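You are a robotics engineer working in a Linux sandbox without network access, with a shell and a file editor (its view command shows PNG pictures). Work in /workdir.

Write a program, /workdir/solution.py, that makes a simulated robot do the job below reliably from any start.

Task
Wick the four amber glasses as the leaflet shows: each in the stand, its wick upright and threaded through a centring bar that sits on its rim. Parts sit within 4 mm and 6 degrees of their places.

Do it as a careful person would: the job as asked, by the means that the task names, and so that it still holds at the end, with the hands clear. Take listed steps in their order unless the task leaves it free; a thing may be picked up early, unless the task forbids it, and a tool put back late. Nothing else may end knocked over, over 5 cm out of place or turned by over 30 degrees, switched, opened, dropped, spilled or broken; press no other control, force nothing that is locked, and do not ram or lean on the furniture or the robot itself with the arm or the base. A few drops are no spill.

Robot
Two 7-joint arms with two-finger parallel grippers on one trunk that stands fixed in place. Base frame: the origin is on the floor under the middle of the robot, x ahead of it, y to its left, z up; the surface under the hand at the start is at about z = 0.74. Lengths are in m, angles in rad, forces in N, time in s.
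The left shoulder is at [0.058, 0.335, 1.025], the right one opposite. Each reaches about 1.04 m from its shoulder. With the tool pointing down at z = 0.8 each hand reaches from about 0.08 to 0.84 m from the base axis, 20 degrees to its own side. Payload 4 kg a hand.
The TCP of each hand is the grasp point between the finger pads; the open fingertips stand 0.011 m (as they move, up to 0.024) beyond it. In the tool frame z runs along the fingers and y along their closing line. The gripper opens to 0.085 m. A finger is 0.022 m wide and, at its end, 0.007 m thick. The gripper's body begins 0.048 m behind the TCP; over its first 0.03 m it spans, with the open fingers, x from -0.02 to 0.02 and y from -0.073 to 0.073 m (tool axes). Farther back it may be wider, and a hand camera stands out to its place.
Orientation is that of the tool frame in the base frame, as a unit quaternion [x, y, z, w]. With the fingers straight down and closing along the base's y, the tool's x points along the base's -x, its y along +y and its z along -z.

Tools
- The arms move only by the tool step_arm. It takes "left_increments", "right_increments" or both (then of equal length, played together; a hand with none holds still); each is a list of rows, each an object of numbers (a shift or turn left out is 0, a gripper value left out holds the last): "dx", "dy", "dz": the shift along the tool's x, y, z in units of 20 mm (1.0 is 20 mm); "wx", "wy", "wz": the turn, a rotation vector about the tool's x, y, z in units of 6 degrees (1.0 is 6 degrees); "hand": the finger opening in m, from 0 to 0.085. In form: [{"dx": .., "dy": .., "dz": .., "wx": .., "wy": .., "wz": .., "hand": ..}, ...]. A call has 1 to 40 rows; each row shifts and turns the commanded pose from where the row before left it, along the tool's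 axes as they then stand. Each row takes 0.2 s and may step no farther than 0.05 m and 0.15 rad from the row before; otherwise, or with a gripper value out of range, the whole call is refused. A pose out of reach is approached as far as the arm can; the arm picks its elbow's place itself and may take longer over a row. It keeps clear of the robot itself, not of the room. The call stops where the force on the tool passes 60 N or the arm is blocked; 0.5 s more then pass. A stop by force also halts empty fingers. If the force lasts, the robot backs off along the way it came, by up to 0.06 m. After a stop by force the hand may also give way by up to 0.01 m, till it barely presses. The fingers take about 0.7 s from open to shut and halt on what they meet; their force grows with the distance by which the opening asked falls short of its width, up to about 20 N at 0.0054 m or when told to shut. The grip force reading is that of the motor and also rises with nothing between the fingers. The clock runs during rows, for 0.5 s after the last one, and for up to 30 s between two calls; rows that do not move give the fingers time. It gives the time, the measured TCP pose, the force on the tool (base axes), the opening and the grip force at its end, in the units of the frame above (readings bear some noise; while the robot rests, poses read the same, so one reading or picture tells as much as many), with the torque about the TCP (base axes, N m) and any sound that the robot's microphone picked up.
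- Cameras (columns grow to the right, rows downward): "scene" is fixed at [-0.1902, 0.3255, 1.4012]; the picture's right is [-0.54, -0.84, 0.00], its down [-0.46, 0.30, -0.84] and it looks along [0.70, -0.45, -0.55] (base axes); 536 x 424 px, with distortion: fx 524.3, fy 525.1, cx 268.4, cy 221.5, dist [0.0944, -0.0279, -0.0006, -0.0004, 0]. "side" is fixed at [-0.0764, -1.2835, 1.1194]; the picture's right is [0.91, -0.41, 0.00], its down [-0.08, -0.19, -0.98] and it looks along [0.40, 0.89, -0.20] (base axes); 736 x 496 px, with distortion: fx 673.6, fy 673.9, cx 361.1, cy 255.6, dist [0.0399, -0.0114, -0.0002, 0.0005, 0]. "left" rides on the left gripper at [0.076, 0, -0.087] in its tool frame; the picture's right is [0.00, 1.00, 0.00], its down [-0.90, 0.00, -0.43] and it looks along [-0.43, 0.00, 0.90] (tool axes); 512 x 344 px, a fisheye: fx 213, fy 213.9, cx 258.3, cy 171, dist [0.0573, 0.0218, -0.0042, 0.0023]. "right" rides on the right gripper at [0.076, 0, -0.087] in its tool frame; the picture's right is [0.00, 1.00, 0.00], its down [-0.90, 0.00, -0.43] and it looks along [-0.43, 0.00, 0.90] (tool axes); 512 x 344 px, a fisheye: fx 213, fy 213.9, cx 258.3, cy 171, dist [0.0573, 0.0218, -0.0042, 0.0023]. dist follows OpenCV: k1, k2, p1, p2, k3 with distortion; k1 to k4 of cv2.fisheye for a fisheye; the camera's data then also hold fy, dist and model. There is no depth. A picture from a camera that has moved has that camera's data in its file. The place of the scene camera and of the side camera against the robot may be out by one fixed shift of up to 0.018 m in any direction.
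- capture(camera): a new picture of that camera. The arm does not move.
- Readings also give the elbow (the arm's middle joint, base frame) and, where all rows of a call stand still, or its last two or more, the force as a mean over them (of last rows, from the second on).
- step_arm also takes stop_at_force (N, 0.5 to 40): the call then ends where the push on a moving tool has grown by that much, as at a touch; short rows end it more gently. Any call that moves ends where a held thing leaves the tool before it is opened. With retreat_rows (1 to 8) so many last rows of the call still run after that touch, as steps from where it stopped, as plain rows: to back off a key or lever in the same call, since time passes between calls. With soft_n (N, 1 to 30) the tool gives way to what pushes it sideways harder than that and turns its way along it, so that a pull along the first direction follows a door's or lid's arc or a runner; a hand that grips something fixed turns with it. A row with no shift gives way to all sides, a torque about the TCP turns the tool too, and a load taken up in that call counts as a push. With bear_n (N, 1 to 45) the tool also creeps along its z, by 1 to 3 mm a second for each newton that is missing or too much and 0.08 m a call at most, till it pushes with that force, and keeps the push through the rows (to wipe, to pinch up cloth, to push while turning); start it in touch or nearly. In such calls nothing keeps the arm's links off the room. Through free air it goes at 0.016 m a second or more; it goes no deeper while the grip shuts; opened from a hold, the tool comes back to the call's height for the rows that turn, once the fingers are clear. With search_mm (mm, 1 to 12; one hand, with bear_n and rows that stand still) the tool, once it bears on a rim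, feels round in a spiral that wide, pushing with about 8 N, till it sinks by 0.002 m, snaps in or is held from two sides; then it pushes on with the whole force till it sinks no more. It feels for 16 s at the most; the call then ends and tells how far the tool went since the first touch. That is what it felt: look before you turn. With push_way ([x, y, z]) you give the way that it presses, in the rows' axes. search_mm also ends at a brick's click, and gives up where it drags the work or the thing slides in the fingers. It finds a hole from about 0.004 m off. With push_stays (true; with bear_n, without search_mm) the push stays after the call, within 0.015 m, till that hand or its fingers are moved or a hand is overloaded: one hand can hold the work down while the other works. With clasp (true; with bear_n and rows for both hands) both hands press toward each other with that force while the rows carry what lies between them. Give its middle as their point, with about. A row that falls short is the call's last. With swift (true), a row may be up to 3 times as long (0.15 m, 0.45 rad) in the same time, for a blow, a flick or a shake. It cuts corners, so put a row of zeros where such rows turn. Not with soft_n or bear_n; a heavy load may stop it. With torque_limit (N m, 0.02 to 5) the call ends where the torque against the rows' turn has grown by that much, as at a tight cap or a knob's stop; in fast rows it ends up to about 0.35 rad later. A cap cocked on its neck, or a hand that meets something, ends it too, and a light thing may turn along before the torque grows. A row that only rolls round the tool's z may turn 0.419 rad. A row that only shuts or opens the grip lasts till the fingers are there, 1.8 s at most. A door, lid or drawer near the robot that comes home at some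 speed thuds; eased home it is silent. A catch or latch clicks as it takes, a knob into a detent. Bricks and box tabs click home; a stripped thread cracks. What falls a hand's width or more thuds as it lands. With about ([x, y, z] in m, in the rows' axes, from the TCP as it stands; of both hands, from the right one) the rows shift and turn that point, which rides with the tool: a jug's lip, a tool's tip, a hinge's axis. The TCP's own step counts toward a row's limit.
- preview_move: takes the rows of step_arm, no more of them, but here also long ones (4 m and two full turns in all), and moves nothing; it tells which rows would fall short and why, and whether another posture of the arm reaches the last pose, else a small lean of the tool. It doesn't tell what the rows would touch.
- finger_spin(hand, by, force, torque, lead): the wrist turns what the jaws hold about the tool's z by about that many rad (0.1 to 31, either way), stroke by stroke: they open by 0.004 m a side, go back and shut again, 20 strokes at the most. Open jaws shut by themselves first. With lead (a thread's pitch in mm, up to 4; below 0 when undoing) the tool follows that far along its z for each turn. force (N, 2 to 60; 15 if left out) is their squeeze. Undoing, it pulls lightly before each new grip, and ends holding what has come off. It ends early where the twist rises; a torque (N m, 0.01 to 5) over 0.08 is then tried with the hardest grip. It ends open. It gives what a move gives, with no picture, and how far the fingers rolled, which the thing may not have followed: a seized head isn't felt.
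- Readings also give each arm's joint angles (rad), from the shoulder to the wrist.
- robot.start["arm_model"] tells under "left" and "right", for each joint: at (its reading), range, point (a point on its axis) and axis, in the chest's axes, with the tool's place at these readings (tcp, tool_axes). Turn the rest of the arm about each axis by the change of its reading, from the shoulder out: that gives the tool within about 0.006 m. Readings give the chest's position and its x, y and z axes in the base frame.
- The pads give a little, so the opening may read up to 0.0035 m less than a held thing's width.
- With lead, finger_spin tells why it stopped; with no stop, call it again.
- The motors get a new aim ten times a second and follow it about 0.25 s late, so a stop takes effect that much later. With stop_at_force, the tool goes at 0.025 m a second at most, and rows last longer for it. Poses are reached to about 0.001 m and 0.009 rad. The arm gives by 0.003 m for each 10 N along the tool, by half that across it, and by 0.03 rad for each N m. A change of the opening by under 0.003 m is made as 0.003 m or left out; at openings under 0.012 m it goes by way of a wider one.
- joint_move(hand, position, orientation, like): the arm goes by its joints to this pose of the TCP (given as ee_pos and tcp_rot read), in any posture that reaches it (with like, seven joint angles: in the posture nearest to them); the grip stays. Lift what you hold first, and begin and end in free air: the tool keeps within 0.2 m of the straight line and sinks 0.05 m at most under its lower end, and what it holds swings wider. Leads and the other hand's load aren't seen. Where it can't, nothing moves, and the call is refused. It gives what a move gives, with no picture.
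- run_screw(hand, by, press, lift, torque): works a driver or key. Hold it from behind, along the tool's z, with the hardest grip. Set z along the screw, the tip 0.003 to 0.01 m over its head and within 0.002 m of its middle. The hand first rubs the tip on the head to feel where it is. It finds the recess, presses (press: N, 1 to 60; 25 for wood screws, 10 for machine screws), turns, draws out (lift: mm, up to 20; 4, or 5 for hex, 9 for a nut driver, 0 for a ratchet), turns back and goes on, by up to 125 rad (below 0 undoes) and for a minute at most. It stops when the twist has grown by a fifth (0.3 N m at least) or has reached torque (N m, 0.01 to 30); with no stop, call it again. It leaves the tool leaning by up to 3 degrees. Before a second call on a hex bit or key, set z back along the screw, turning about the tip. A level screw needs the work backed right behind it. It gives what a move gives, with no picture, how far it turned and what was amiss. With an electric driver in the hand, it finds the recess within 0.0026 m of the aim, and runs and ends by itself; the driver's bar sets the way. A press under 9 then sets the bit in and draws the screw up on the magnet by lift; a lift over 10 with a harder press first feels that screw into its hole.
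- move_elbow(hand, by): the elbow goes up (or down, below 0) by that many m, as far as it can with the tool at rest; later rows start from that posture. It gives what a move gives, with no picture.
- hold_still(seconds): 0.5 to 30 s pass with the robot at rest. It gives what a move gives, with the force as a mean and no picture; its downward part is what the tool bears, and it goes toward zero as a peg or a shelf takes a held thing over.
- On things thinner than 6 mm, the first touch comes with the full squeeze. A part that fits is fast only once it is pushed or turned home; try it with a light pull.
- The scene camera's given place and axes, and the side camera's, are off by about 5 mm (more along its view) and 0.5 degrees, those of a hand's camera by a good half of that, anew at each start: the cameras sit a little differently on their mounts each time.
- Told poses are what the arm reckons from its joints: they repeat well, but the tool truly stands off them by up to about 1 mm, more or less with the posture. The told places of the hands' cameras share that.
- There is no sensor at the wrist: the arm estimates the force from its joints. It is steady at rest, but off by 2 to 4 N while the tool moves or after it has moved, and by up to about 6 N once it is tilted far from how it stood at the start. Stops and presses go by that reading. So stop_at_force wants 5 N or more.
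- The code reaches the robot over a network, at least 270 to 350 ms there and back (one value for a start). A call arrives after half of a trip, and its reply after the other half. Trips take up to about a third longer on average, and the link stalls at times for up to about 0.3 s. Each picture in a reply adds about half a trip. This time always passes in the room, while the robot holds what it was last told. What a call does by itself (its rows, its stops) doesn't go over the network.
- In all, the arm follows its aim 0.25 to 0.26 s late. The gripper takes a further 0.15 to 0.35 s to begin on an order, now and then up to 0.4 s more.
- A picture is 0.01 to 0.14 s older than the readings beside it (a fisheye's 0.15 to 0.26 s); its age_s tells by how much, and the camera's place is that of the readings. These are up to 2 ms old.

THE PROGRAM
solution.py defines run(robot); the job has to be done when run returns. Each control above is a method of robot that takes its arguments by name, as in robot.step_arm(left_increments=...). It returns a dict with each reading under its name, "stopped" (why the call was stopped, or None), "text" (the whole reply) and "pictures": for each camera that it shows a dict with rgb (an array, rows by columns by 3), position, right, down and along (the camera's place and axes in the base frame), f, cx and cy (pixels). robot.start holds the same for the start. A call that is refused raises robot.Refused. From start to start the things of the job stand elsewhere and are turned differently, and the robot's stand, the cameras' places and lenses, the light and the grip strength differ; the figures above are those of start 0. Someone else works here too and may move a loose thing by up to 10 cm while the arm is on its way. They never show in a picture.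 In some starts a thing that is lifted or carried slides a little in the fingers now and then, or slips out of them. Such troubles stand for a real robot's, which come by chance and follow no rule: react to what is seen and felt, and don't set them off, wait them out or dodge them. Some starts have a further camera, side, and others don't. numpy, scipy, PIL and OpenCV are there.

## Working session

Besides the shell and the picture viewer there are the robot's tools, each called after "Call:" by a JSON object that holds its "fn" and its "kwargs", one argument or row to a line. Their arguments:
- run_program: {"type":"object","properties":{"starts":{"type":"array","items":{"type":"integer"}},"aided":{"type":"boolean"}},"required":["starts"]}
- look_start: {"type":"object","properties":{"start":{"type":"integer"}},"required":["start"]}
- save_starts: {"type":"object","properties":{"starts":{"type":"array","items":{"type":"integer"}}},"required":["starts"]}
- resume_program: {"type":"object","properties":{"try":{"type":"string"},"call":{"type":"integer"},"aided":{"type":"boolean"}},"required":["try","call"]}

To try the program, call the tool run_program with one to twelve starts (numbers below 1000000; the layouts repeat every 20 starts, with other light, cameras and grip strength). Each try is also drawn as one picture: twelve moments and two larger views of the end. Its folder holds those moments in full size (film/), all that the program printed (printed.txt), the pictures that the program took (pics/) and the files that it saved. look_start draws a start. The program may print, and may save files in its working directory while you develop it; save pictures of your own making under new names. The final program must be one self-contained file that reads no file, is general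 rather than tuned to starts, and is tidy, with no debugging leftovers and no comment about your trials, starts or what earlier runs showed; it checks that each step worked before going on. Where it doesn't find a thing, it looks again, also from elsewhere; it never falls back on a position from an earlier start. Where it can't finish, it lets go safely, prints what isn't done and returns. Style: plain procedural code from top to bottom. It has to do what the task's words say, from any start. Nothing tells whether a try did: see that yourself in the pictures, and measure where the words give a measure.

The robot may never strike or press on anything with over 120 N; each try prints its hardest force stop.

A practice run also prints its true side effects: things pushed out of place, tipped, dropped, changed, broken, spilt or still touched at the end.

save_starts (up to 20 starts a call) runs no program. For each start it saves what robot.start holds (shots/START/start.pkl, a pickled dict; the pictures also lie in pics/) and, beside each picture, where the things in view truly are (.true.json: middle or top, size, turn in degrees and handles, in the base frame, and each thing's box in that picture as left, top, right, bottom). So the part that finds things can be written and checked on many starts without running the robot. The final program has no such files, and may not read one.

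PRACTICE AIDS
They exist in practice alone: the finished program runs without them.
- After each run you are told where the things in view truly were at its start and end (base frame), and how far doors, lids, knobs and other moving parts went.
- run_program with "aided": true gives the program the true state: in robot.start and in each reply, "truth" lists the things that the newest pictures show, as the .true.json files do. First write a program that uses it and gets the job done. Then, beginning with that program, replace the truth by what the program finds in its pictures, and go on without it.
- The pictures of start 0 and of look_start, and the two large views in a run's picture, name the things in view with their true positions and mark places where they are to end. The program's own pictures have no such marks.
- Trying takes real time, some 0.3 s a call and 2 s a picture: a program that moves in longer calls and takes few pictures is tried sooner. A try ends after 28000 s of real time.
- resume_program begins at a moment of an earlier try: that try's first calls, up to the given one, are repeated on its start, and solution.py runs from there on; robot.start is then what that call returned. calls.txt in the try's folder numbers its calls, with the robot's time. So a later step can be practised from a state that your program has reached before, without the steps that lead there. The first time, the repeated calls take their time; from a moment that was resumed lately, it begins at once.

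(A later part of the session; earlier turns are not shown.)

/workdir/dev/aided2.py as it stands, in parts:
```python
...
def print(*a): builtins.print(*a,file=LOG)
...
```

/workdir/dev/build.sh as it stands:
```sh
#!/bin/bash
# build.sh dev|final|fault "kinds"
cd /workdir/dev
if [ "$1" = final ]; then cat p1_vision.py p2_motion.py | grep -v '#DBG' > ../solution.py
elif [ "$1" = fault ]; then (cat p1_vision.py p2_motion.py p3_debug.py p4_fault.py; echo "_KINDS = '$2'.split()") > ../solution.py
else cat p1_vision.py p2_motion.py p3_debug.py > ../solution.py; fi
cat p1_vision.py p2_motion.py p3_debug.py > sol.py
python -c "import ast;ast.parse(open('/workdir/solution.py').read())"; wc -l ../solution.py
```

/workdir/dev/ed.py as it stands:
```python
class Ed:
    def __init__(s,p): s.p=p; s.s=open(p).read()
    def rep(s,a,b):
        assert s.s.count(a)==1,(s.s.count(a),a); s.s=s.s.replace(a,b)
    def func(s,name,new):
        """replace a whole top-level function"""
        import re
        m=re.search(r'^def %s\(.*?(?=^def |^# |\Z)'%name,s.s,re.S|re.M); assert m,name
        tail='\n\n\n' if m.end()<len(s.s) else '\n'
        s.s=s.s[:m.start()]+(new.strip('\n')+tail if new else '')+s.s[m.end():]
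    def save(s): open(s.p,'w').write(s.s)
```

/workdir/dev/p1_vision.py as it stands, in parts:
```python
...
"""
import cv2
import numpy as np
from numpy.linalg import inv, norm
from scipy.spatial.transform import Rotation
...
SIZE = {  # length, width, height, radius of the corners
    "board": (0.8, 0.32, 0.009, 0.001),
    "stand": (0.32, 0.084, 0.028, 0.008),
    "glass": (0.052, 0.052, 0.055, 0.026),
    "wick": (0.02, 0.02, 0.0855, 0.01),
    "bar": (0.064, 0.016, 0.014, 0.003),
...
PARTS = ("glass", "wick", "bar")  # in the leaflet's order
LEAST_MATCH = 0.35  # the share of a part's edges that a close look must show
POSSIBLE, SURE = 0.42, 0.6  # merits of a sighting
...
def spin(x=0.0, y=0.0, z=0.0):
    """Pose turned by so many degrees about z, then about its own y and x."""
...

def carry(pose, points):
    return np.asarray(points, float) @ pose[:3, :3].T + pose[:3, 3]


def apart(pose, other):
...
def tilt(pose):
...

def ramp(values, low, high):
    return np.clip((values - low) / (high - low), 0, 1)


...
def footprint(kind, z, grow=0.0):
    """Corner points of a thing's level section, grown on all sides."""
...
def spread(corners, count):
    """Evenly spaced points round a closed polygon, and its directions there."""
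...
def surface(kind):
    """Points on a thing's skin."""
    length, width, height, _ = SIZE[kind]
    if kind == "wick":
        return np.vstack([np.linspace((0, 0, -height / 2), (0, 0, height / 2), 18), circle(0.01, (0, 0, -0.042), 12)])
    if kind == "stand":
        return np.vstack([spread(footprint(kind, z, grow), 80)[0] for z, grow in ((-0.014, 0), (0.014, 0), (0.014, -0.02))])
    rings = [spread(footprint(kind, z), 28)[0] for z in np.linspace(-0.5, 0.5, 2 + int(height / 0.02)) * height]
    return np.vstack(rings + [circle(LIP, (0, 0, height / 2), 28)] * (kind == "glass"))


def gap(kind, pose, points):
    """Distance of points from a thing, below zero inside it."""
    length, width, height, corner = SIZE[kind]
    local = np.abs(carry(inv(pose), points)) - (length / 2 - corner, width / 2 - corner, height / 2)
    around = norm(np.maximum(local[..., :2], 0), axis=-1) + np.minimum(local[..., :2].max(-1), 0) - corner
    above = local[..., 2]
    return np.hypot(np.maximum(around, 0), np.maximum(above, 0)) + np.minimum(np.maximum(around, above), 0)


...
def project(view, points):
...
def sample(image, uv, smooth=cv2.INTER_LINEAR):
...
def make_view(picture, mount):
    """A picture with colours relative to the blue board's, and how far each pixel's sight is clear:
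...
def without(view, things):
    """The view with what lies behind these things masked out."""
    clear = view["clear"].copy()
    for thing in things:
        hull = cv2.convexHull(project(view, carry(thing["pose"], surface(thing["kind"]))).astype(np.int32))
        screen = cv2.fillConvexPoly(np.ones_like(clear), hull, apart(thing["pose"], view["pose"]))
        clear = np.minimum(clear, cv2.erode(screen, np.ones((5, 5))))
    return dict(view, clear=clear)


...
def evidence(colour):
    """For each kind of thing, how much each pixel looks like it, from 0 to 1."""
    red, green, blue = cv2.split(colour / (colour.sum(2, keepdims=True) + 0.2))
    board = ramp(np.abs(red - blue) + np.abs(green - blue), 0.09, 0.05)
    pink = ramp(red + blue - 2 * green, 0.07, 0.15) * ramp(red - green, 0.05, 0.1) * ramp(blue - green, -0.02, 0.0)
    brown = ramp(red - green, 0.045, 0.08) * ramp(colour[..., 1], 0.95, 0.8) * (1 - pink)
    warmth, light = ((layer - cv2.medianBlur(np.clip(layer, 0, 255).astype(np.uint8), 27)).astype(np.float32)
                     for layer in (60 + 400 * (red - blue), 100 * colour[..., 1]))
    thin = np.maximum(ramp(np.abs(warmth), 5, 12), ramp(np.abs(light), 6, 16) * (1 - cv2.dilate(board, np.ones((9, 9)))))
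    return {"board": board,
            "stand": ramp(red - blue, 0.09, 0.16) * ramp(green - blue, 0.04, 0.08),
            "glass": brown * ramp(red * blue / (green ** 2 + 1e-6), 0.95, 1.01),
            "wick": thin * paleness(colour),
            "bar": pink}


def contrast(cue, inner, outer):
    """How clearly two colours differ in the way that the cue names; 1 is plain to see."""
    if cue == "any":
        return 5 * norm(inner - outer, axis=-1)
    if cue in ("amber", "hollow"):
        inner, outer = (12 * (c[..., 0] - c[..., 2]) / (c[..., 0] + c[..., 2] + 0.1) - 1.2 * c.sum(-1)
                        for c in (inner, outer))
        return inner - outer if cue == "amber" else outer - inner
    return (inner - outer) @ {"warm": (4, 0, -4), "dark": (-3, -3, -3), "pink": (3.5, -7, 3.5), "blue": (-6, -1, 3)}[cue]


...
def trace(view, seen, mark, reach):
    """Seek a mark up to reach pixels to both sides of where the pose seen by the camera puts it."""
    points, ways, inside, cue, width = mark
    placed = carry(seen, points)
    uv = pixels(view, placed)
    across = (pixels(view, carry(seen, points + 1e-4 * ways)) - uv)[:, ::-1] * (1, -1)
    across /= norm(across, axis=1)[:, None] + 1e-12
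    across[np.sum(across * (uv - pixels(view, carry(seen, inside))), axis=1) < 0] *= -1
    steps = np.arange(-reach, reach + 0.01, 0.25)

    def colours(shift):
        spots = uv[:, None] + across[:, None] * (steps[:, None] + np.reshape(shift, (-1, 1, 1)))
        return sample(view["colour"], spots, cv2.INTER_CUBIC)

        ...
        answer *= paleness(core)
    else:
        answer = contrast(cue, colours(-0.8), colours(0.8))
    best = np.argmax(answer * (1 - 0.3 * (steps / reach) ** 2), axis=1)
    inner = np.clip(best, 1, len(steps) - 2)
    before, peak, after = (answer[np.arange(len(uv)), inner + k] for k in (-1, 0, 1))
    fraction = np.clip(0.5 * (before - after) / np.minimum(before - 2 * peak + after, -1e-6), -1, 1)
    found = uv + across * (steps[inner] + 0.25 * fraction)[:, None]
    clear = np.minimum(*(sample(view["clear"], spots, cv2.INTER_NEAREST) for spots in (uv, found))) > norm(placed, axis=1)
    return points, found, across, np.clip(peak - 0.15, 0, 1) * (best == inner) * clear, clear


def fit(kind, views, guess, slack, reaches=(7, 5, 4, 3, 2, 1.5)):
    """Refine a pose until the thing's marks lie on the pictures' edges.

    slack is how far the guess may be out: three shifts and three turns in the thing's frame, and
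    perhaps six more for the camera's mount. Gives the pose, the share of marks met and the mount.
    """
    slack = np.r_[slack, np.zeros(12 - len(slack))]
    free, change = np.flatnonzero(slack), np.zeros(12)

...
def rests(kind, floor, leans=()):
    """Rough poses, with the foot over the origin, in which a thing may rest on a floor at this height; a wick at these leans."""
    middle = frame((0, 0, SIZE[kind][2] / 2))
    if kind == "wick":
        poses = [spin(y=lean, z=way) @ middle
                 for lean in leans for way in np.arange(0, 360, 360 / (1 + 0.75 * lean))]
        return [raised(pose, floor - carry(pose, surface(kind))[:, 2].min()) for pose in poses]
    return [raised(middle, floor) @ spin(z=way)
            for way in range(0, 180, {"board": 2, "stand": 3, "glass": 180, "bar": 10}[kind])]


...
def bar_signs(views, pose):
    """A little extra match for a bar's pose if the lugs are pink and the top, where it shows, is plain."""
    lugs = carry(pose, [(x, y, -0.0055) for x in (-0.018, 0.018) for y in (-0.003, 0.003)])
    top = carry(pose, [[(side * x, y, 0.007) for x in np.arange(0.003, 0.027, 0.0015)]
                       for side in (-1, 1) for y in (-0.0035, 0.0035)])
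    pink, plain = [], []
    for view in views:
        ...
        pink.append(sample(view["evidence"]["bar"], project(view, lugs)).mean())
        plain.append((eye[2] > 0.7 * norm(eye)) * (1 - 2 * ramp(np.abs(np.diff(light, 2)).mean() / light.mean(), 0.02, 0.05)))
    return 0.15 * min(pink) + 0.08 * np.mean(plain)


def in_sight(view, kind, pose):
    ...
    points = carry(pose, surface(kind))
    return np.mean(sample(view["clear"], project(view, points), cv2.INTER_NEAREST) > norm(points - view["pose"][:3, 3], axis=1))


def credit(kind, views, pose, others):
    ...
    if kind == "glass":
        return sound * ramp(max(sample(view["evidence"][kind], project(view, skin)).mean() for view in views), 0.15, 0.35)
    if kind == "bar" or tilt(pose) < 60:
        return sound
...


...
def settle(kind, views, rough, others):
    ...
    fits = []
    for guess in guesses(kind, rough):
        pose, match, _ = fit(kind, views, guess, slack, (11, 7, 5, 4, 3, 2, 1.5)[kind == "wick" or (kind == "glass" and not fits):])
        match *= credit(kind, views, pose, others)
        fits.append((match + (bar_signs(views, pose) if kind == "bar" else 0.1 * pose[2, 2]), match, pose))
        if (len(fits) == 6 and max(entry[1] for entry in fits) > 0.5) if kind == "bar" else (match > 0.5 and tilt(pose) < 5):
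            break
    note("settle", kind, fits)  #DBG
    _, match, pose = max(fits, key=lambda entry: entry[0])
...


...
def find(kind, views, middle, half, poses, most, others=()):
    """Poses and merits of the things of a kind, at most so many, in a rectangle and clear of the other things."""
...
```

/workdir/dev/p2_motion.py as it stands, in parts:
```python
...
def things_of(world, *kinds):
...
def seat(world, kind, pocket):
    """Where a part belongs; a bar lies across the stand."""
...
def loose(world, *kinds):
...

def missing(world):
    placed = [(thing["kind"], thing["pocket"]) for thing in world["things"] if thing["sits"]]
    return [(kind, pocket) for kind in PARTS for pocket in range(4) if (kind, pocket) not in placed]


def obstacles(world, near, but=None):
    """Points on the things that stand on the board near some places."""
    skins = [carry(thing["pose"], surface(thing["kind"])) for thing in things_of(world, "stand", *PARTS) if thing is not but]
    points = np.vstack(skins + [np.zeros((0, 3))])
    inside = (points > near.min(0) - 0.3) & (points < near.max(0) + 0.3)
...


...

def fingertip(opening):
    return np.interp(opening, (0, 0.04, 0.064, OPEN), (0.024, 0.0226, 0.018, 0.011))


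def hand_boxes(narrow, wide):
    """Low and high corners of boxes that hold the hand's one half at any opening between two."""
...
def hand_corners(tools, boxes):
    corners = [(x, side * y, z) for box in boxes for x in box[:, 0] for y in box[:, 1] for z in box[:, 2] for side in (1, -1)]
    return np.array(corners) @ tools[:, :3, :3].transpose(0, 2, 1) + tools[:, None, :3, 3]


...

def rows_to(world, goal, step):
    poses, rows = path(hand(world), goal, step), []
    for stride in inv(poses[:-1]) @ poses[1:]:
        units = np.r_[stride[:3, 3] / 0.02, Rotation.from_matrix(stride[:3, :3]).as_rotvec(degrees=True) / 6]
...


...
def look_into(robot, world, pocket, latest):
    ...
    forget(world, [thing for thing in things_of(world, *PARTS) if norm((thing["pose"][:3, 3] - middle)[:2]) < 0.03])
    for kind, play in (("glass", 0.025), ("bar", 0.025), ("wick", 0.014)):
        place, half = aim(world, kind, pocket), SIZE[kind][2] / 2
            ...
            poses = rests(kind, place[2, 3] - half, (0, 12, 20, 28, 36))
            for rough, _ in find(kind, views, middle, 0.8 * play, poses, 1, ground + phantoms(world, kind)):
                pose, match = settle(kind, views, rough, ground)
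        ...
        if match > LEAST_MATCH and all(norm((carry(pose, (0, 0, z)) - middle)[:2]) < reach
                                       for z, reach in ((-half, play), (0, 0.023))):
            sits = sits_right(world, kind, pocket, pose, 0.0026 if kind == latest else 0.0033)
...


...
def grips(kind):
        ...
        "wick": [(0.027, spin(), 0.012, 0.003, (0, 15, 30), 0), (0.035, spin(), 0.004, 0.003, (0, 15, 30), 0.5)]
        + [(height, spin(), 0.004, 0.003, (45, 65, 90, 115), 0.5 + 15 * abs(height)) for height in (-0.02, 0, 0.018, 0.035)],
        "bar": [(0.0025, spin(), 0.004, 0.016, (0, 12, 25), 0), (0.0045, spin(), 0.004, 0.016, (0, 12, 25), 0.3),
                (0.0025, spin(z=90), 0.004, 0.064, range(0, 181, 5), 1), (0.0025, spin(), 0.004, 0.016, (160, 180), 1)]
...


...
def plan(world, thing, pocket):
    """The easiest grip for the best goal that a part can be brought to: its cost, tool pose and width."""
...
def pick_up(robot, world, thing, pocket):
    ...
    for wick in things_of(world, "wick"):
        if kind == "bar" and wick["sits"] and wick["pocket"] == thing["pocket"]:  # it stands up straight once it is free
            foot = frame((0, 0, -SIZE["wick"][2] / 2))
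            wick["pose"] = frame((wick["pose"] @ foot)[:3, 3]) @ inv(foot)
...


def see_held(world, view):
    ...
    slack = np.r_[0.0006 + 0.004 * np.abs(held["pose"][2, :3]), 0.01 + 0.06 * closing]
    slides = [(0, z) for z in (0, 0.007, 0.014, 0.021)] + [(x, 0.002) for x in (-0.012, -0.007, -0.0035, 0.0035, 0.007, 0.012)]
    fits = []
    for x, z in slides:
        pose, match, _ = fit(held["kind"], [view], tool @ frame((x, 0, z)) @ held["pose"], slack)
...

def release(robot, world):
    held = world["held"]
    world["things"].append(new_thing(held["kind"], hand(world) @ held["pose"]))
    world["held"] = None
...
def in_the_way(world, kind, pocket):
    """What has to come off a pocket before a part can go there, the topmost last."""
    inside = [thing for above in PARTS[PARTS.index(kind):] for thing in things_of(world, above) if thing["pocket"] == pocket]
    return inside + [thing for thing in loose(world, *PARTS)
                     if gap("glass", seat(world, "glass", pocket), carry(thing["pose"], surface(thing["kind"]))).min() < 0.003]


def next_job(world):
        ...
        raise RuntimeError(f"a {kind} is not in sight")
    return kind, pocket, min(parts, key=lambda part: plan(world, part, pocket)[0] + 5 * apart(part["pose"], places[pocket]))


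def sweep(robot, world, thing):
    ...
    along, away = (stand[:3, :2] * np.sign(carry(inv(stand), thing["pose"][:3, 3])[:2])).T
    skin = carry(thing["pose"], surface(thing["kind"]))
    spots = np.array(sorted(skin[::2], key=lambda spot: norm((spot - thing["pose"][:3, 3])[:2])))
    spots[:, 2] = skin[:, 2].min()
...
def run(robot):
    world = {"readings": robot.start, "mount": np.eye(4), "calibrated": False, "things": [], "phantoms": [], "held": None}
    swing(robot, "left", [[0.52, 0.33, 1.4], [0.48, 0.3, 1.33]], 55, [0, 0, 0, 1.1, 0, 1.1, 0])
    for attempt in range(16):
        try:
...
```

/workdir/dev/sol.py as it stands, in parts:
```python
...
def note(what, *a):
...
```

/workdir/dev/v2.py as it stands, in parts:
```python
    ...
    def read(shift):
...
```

```bash
cd /workdir/dev; python - <<'E'
from ed import Ed
e = Ed('p1_vision.py')
e.rep('''LEAST_MATCH = 0.35 ''', '''REACHES = (7, 5, 4, 3, 2, 1.5)  # how many pixels aside an edge is sought, round by round
LEAST_MATCH = 0.35 ''')
e.rep('''        return np.vstack([spread(footprint(kind, z, grow), 80)[0] for z, grow in ((-0.014, 0), (0.014, 0), (0.014, -0.02))])
''', '''        sections = [footprint(kind, -height / 2), footprint(kind, height / 2), footprint(kind, height / 2, -0.02)]
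        return np.vstack([spread(section, 80)[0] for section in sections])
''')
e.rep('''    thin = np.maximum(ramp(np.abs(warmth), 5, 12), ramp(np.abs(light), 6, 16) * (1 - cv2.dilate(board, np.ones((9, 9)))))
''', '''    off_board = 1 - cv2.dilate(board, np.ones((9, 9)))
    thin = np.maximum(ramp(np.abs(warmth), 5, 12), ramp(np.abs(light), 6, 16) * off_board)
''')
e.rep('''    return (inner - outer) @ {"warm": (4, 0, -4), "dark": (-3, -3, -3), "pink": (3.5, -7, 3.5), "blue": (-6, -1, 3)}[cue]
''', '''    weights = {"warm": (4, 0, -4), "dark": (-3, -3, -3), "pink": (3.5, -7, 3.5), "blue": (-6, -1, 3)}
    return (inner - outer) @ weights[cue]
''')
e.rep('''    clear = np.minimum(*(sample(view["clear"], spots, cv2.INTER_NEAREST) for spots in (uv, found))) > norm(placed, axis=1)
''', '''    sight = np.minimum(sample(view["clear"], uv, cv2.INTER_NEAREST), sample(view["clear"], found, cv2.INTER_NEAREST))
    clear = sight > norm(placed, axis=1)
''')
e.rep('''reaches=(7, 5, 4, 3, 2, 1.5)):''', '''reaches=REACHES):''')
e.rep('''    """Rough poses, with the foot over the origin, in which a thing may rest on a floor at this height; a wick at these leans."""
''', '''    """Rough poses, with the foot over the origin, in which a thing may rest on a floor; a wick at these leans."""
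''')
e.rep('''        plain.append((eye[2] > 0.7 * norm(eye)) * (1 - 2 * ramp(np.abs(np.diff(light, 2)).mean() / light.mean(), 0.02, 0.05)))
''', '''        roughness = np.abs(np.diff(light, 2)).mean() / light.mean()
        plain.append((eye[2] > 0.7 * norm(eye)) * (1 - 2 * ramp(roughness, 0.02, 0.05)))
''')
e.rep('''    return np.mean(sample(view["clear"], project(view, points), cv2.INTER_NEAREST) > norm(points - view["pose"][:3, 3], axis=1))
''', '''    sight = sample(view["clear"], project(view, points), cv2.INTER_NEAREST)
    return np.mean(sight > norm(points - view["pose"][:3, 3], axis=1))
''')
e.rep('''        return sound * ramp(max(sample(view["evidence"][kind], project(view, skin)).mean() for view in views), 0.15, 0.35)
''', '''        amber = max(sample(view["evidence"][kind], project(view, skin)).mean() for view in views)
        return sound * ramp(amber, 0.15, 0.35)
''')
e.rep('''        pose, match, _ = fit(kind, views, guess, slack, (11, 7, 5, 4, 3, 2, 1.5)[kind == "wick" or (kind == "glass" and not fits):])
''', '''        near = kind == "wick" or (kind == "glass" and not fits)
        pose, match, _ = fit(kind, views, guess, slack, REACHES if near else (11, *REACHES))
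''')
e.rep('''        if (len(fits) == 6 and max(entry[1] for entry in fits) > 0.5) if kind == "bar" else (match > 0.5 and tilt(pose) < 5):
            break
''', '''        if kind == "bar" and len(fits) == 6 and max(entry[1] for entry in fits) > 0.5:  # it lies level
            break
        if kind != "bar" and match > 0.5 and tilt(pose) < 5:  # it stands upright
            break
''')
e.rep('''def ramp(values, low, high):
''', '''def ramp(values, low, high):
    """0 at low, 1 at high and even in between."""
''')
e.rep('''def carry(pose, points):
''', '''def carry(pose, points):
    """Points of a pose's own frame, in the frame that the pose is given in."""
''')
e.rep('''    """Seek a mark up to reach pixels to both sides of where the pose seen by the camera puts it."""
''', '''    """Seek a mark up to reach pixels to both sides of where the pose seen by the camera puts it.

    Gives its points and for each the pixel found, the way across the edge, its strength and whether it is in sight.
    """
''')
e.save()

e = Ed('p2_motion.py')
e.rep('''    skins = [carry(thing["pose"], surface(thing["kind"])) for thing in things_of(world, "stand", *PARTS) if thing is not but]
''', '''    skins = [skin_of(thing) for thing in things_of(world, "stand", *PARTS) if thing is not but]
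''')
e.rep('''    corners = [(x, side * y, z) for box in boxes for x in box[:, 0] for y in box[:, 1] for z in box[:, 2] for side in (1, -1)]
''', '''    corners = [(x, side * y, z) for box in boxes for x, y, z in product(*box.T) for side in (1, -1)]
''')
e.rep('''        + [(height, spin(), 0.004, 0.003, (45, 65, 90, 115), 0.5 + 15 * abs(height)) for height in (-0.02, 0, 0.018, 0.035)],
''', '''        + [(z, spin(), 0.004, 0.003, (45, 65, 90, 115), 0.5 + 15 * abs(z)) for z in (-0.02, 0, 0.018, 0.035)],
''')
e.rep('''        if kind == "bar" and wick["sits"] and wick["pocket"] == thing["pocket"]:  # it stands up straight once it is free
''', '''        if kind == "bar" and wick["sits"] and wick["pocket"] == thing["pocket"]:  # freed, it stands up straight
''')
e.rep('''    slides = [(0, z) for z in (0, 0.007, 0.014, 0.021)] + [(x, 0.002) for x in (-0.012, -0.007, -0.0035, 0.0035, 0.007, 0.012)]
''', '''    slides = [(0, z) for z in (0, 0.007, 0.014, 0.021)]
    slides += [(x, 0.002) for x in (-0.012, -0.007, -0.0035, 0.0035, 0.007, 0.012)]
''')
e.rep('''    inside = [thing for above in PARTS[PARTS.index(kind):] for thing in things_of(world, above) if thing["pocket"] == pocket]
    return inside + [thing for thing in loose(world, *PARTS)
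                     if gap("glass", seat(world, "glass", pocket), carry(thing["pose"], surface(thing["kind"]))).min() < 0.003]
''', '''    stacked = [thing for above in PARTS[PARTS.index(kind):] for thing in things_of(world, above)
               if thing["pocket"] == pocket]
    place = seat(world, "glass", pocket)
    return stacked + [thing for thing in loose(world, *PARTS) if gap("glass", place, skin_of(thing)).min() < 0.003]
''')
e.rep('''    return kind, pocket, min(parts, key=lambda part: plan(world, part, pocket)[0] + 5 * apart(part["pose"], places[pocket]))
''', '''    costs = [plan(world, part, pocket)[0] + 5 * apart(part["pose"], places[pocket]) for part in parts]
    return kind, pocket, parts[np.argmin(costs)]
''')
e.rep('''    world = {"readings": robot.start, "mount": np.eye(4), "calibrated": False, "things": [], "phantoms": [], "held": None}
''', '''    world = {"readings": robot.start, "mount": np.eye(4), "calibrated": False,
             "things": [], "phantoms": [], "held": None}
''')
e.rep('''    skin = carry(thing["pose"], surface(thing["kind"]))
''', '''    skin = skin_of(thing)
''')
e.rep('''    for kind, play in (("glass", 0.025), ("bar", 0.025), ("wick", 0.014)):''', '''    for kind, leeway in (("glass", 0.025), ("bar", 0.025), ("wick", 0.014)):''')
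e.rep('''0.8 * play, poses''', '''0.8 * leeway, poses''')
e.rep('''((-half, play), (0, 0.023))''', '''((-half, leeway), (0, 0.023))''')
e.rep('''def rows_to(world, goal, step):
''', '''def rows_to(world, goal, step):
    """The rows of step_arm that take the hand to a pose."""
''')
e.rep('''def release(robot, world):
''', '''def release(robot, world):
    """Open the fingers just enough to free the held part."""
''')
e.rep('''def missing(world):
''', '''def missing(world):
    """The kinds of part and pockets that are not done, in the leaflet's order."""
''')
e.rep('''def fingertip(opening):
''', '''def fingertip(opening):
    """How far the fingertips stand beyond the TCP."""
''')
e.save()
e = Ed('p1_vision.py')
e.rep('''import cv2
import numpy as np
''', '''from itertools import product

import cv2
import numpy as np
''')
e.rep('''def gap(kind, pose, points):''', '''def skin_of(thing):
    return carry(thing["pose"], surface(thing["kind"]))


def gap(kind, pose, points):''')
e.rep('''project(view, carry(thing["pose"], surface(thing["kind"]))).astype''', '''project(view, skin_of(thing)).astype''')
e.save()
E
./build.sh dev; cat p1_vision.py p2_motion.py | grep -v '#DBG' | awk 'length>120' | wc -l
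export OMP_NUM_THREADS=1 OPENBLAS_NUM_THREADS=1
python - <<'E'
import numpy as np, pickle, types
def load(a,b):
    m = types.ModuleType('m'); exec(open(a).read()+open(b).read()+"\ndef note(*a): pass\n", m.__dict__); return m
A = load('p1_v25.py','p2_v25.py'); B = load('p1_vision.py','p2_motion.py')
T = np.array([A.spin(10,20,30)]); bx = A.hand_boxes(.01,.03)
print(np.allclose(A.hand_corners(T,bx), B.hand_corners(T,bx)), [np.allclose(A.surface(k), B.surface(k)) for k in A.SIZE])
L = pickle.load(open('../runs/025_start182/log.pkl','rb'))
pics = [dict(x[2], limbs=[]) for x in L if x[0]=='pic'][:6]
out=[]
for M in (A,B):
    v=[M.make_view(p,np.eye(4)) for p in pics]; r=[]
    for k,fl in (('glass',()),('bar',()),('wick',(0,96))):
        r += [p for p,_ in M.find(k,v,(0.453,-0.17),(0.185,0.45),M.rests(k,0.749,fl),4,[])]
    out.append(np.array(r))
print(out[0].shape, np.abs(out[0]-out[1]).max())
E
```

```text
1268 ../solution.py
0
True [True, True, True, True, True]
(12, 4, 4) 0.0
```

```bash
cd /workdir/dev; ./build.sh final; cp p1_vision.py p1_v26.py; cp p2_motion.py p2_v26.py; cd ..; grep -n "note(\|DBG\|open(\|pickle\|truth\|start [0-9]\|trial" solution.py; python - <<'E'
import ast, builtins
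src = open('solution.py').read(); t = ast.parse(src)
defs = [n.name for n in t.body if isinstance(n, ast.FunctionDef)]
consts = [x.id for n in t.body if isinstance(n, ast.Assign) for x in ast.walk(n.targets[0]) if isinstance(x, ast.Name)]
loads = {n.id for n in ast.walk(t) if isinstance(n, ast.Name) and isinstance(n.ctx, ast.Load)}
print('unused top-level:', [d for d in defs + consts if d not in loads])
top = set(defs + consts + ['cv2','np','inv','norm','Rotation','product']) | set(dir(builtins))
for f in t.body:
    if isinstance(f, ast.FunctionDef):
        st = {n.id for n in ast.walk(f) if isinstance(n, ast.Name) and isinstance(n.ctx, ast.Store)} | {a.arg for n in ast.walk(f) if isinstance(n, ast.arguments) for a in n.args + ([n.vararg] if n.vararg else []) + ([n.kwarg] if n.kwarg else [])} | {n.name for n in ast.walk(f) if isinstance(n, (ast.FunctionDef, ast.ExceptHandler)) and n is not f and n.name}
        ld = {n.id for n in ast.walk(f) if isinstance(n, ast.Name) and isinstance(n.ctx, ast.Load)}
        if st - ld - {'_'}: print(f.name, 'unused', st - ld - {'_'})
        if ld - st - top: print(f.name, 'undefined', ld - st - top)
        if st & set(defs): print(f.name, 'shadows', st & set(defs))
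E
```

```text
1184 ../solution.py
unused top-level: ['run']
surface unused {'length', 'width'}
```

```bash
cd /workdir/dev; python - <<'E'
from ed import Ed
e = Ed('p1_vision.py')
e.rep('''    """Points on a thing's skin."""
    length, width, height, _ = SIZE[kind]
''', '''    """Points on a thing's skin."""
    height = SIZE[kind][2]
''')
e.save()
E
./build.sh final; cp p1_vision.py p1_v26.py; md5sum ../solution.py
```

```text
1184 ../solution.py
0f6ae6e2e41c63fd3fb632ece4b0500f  ../solution.py
```

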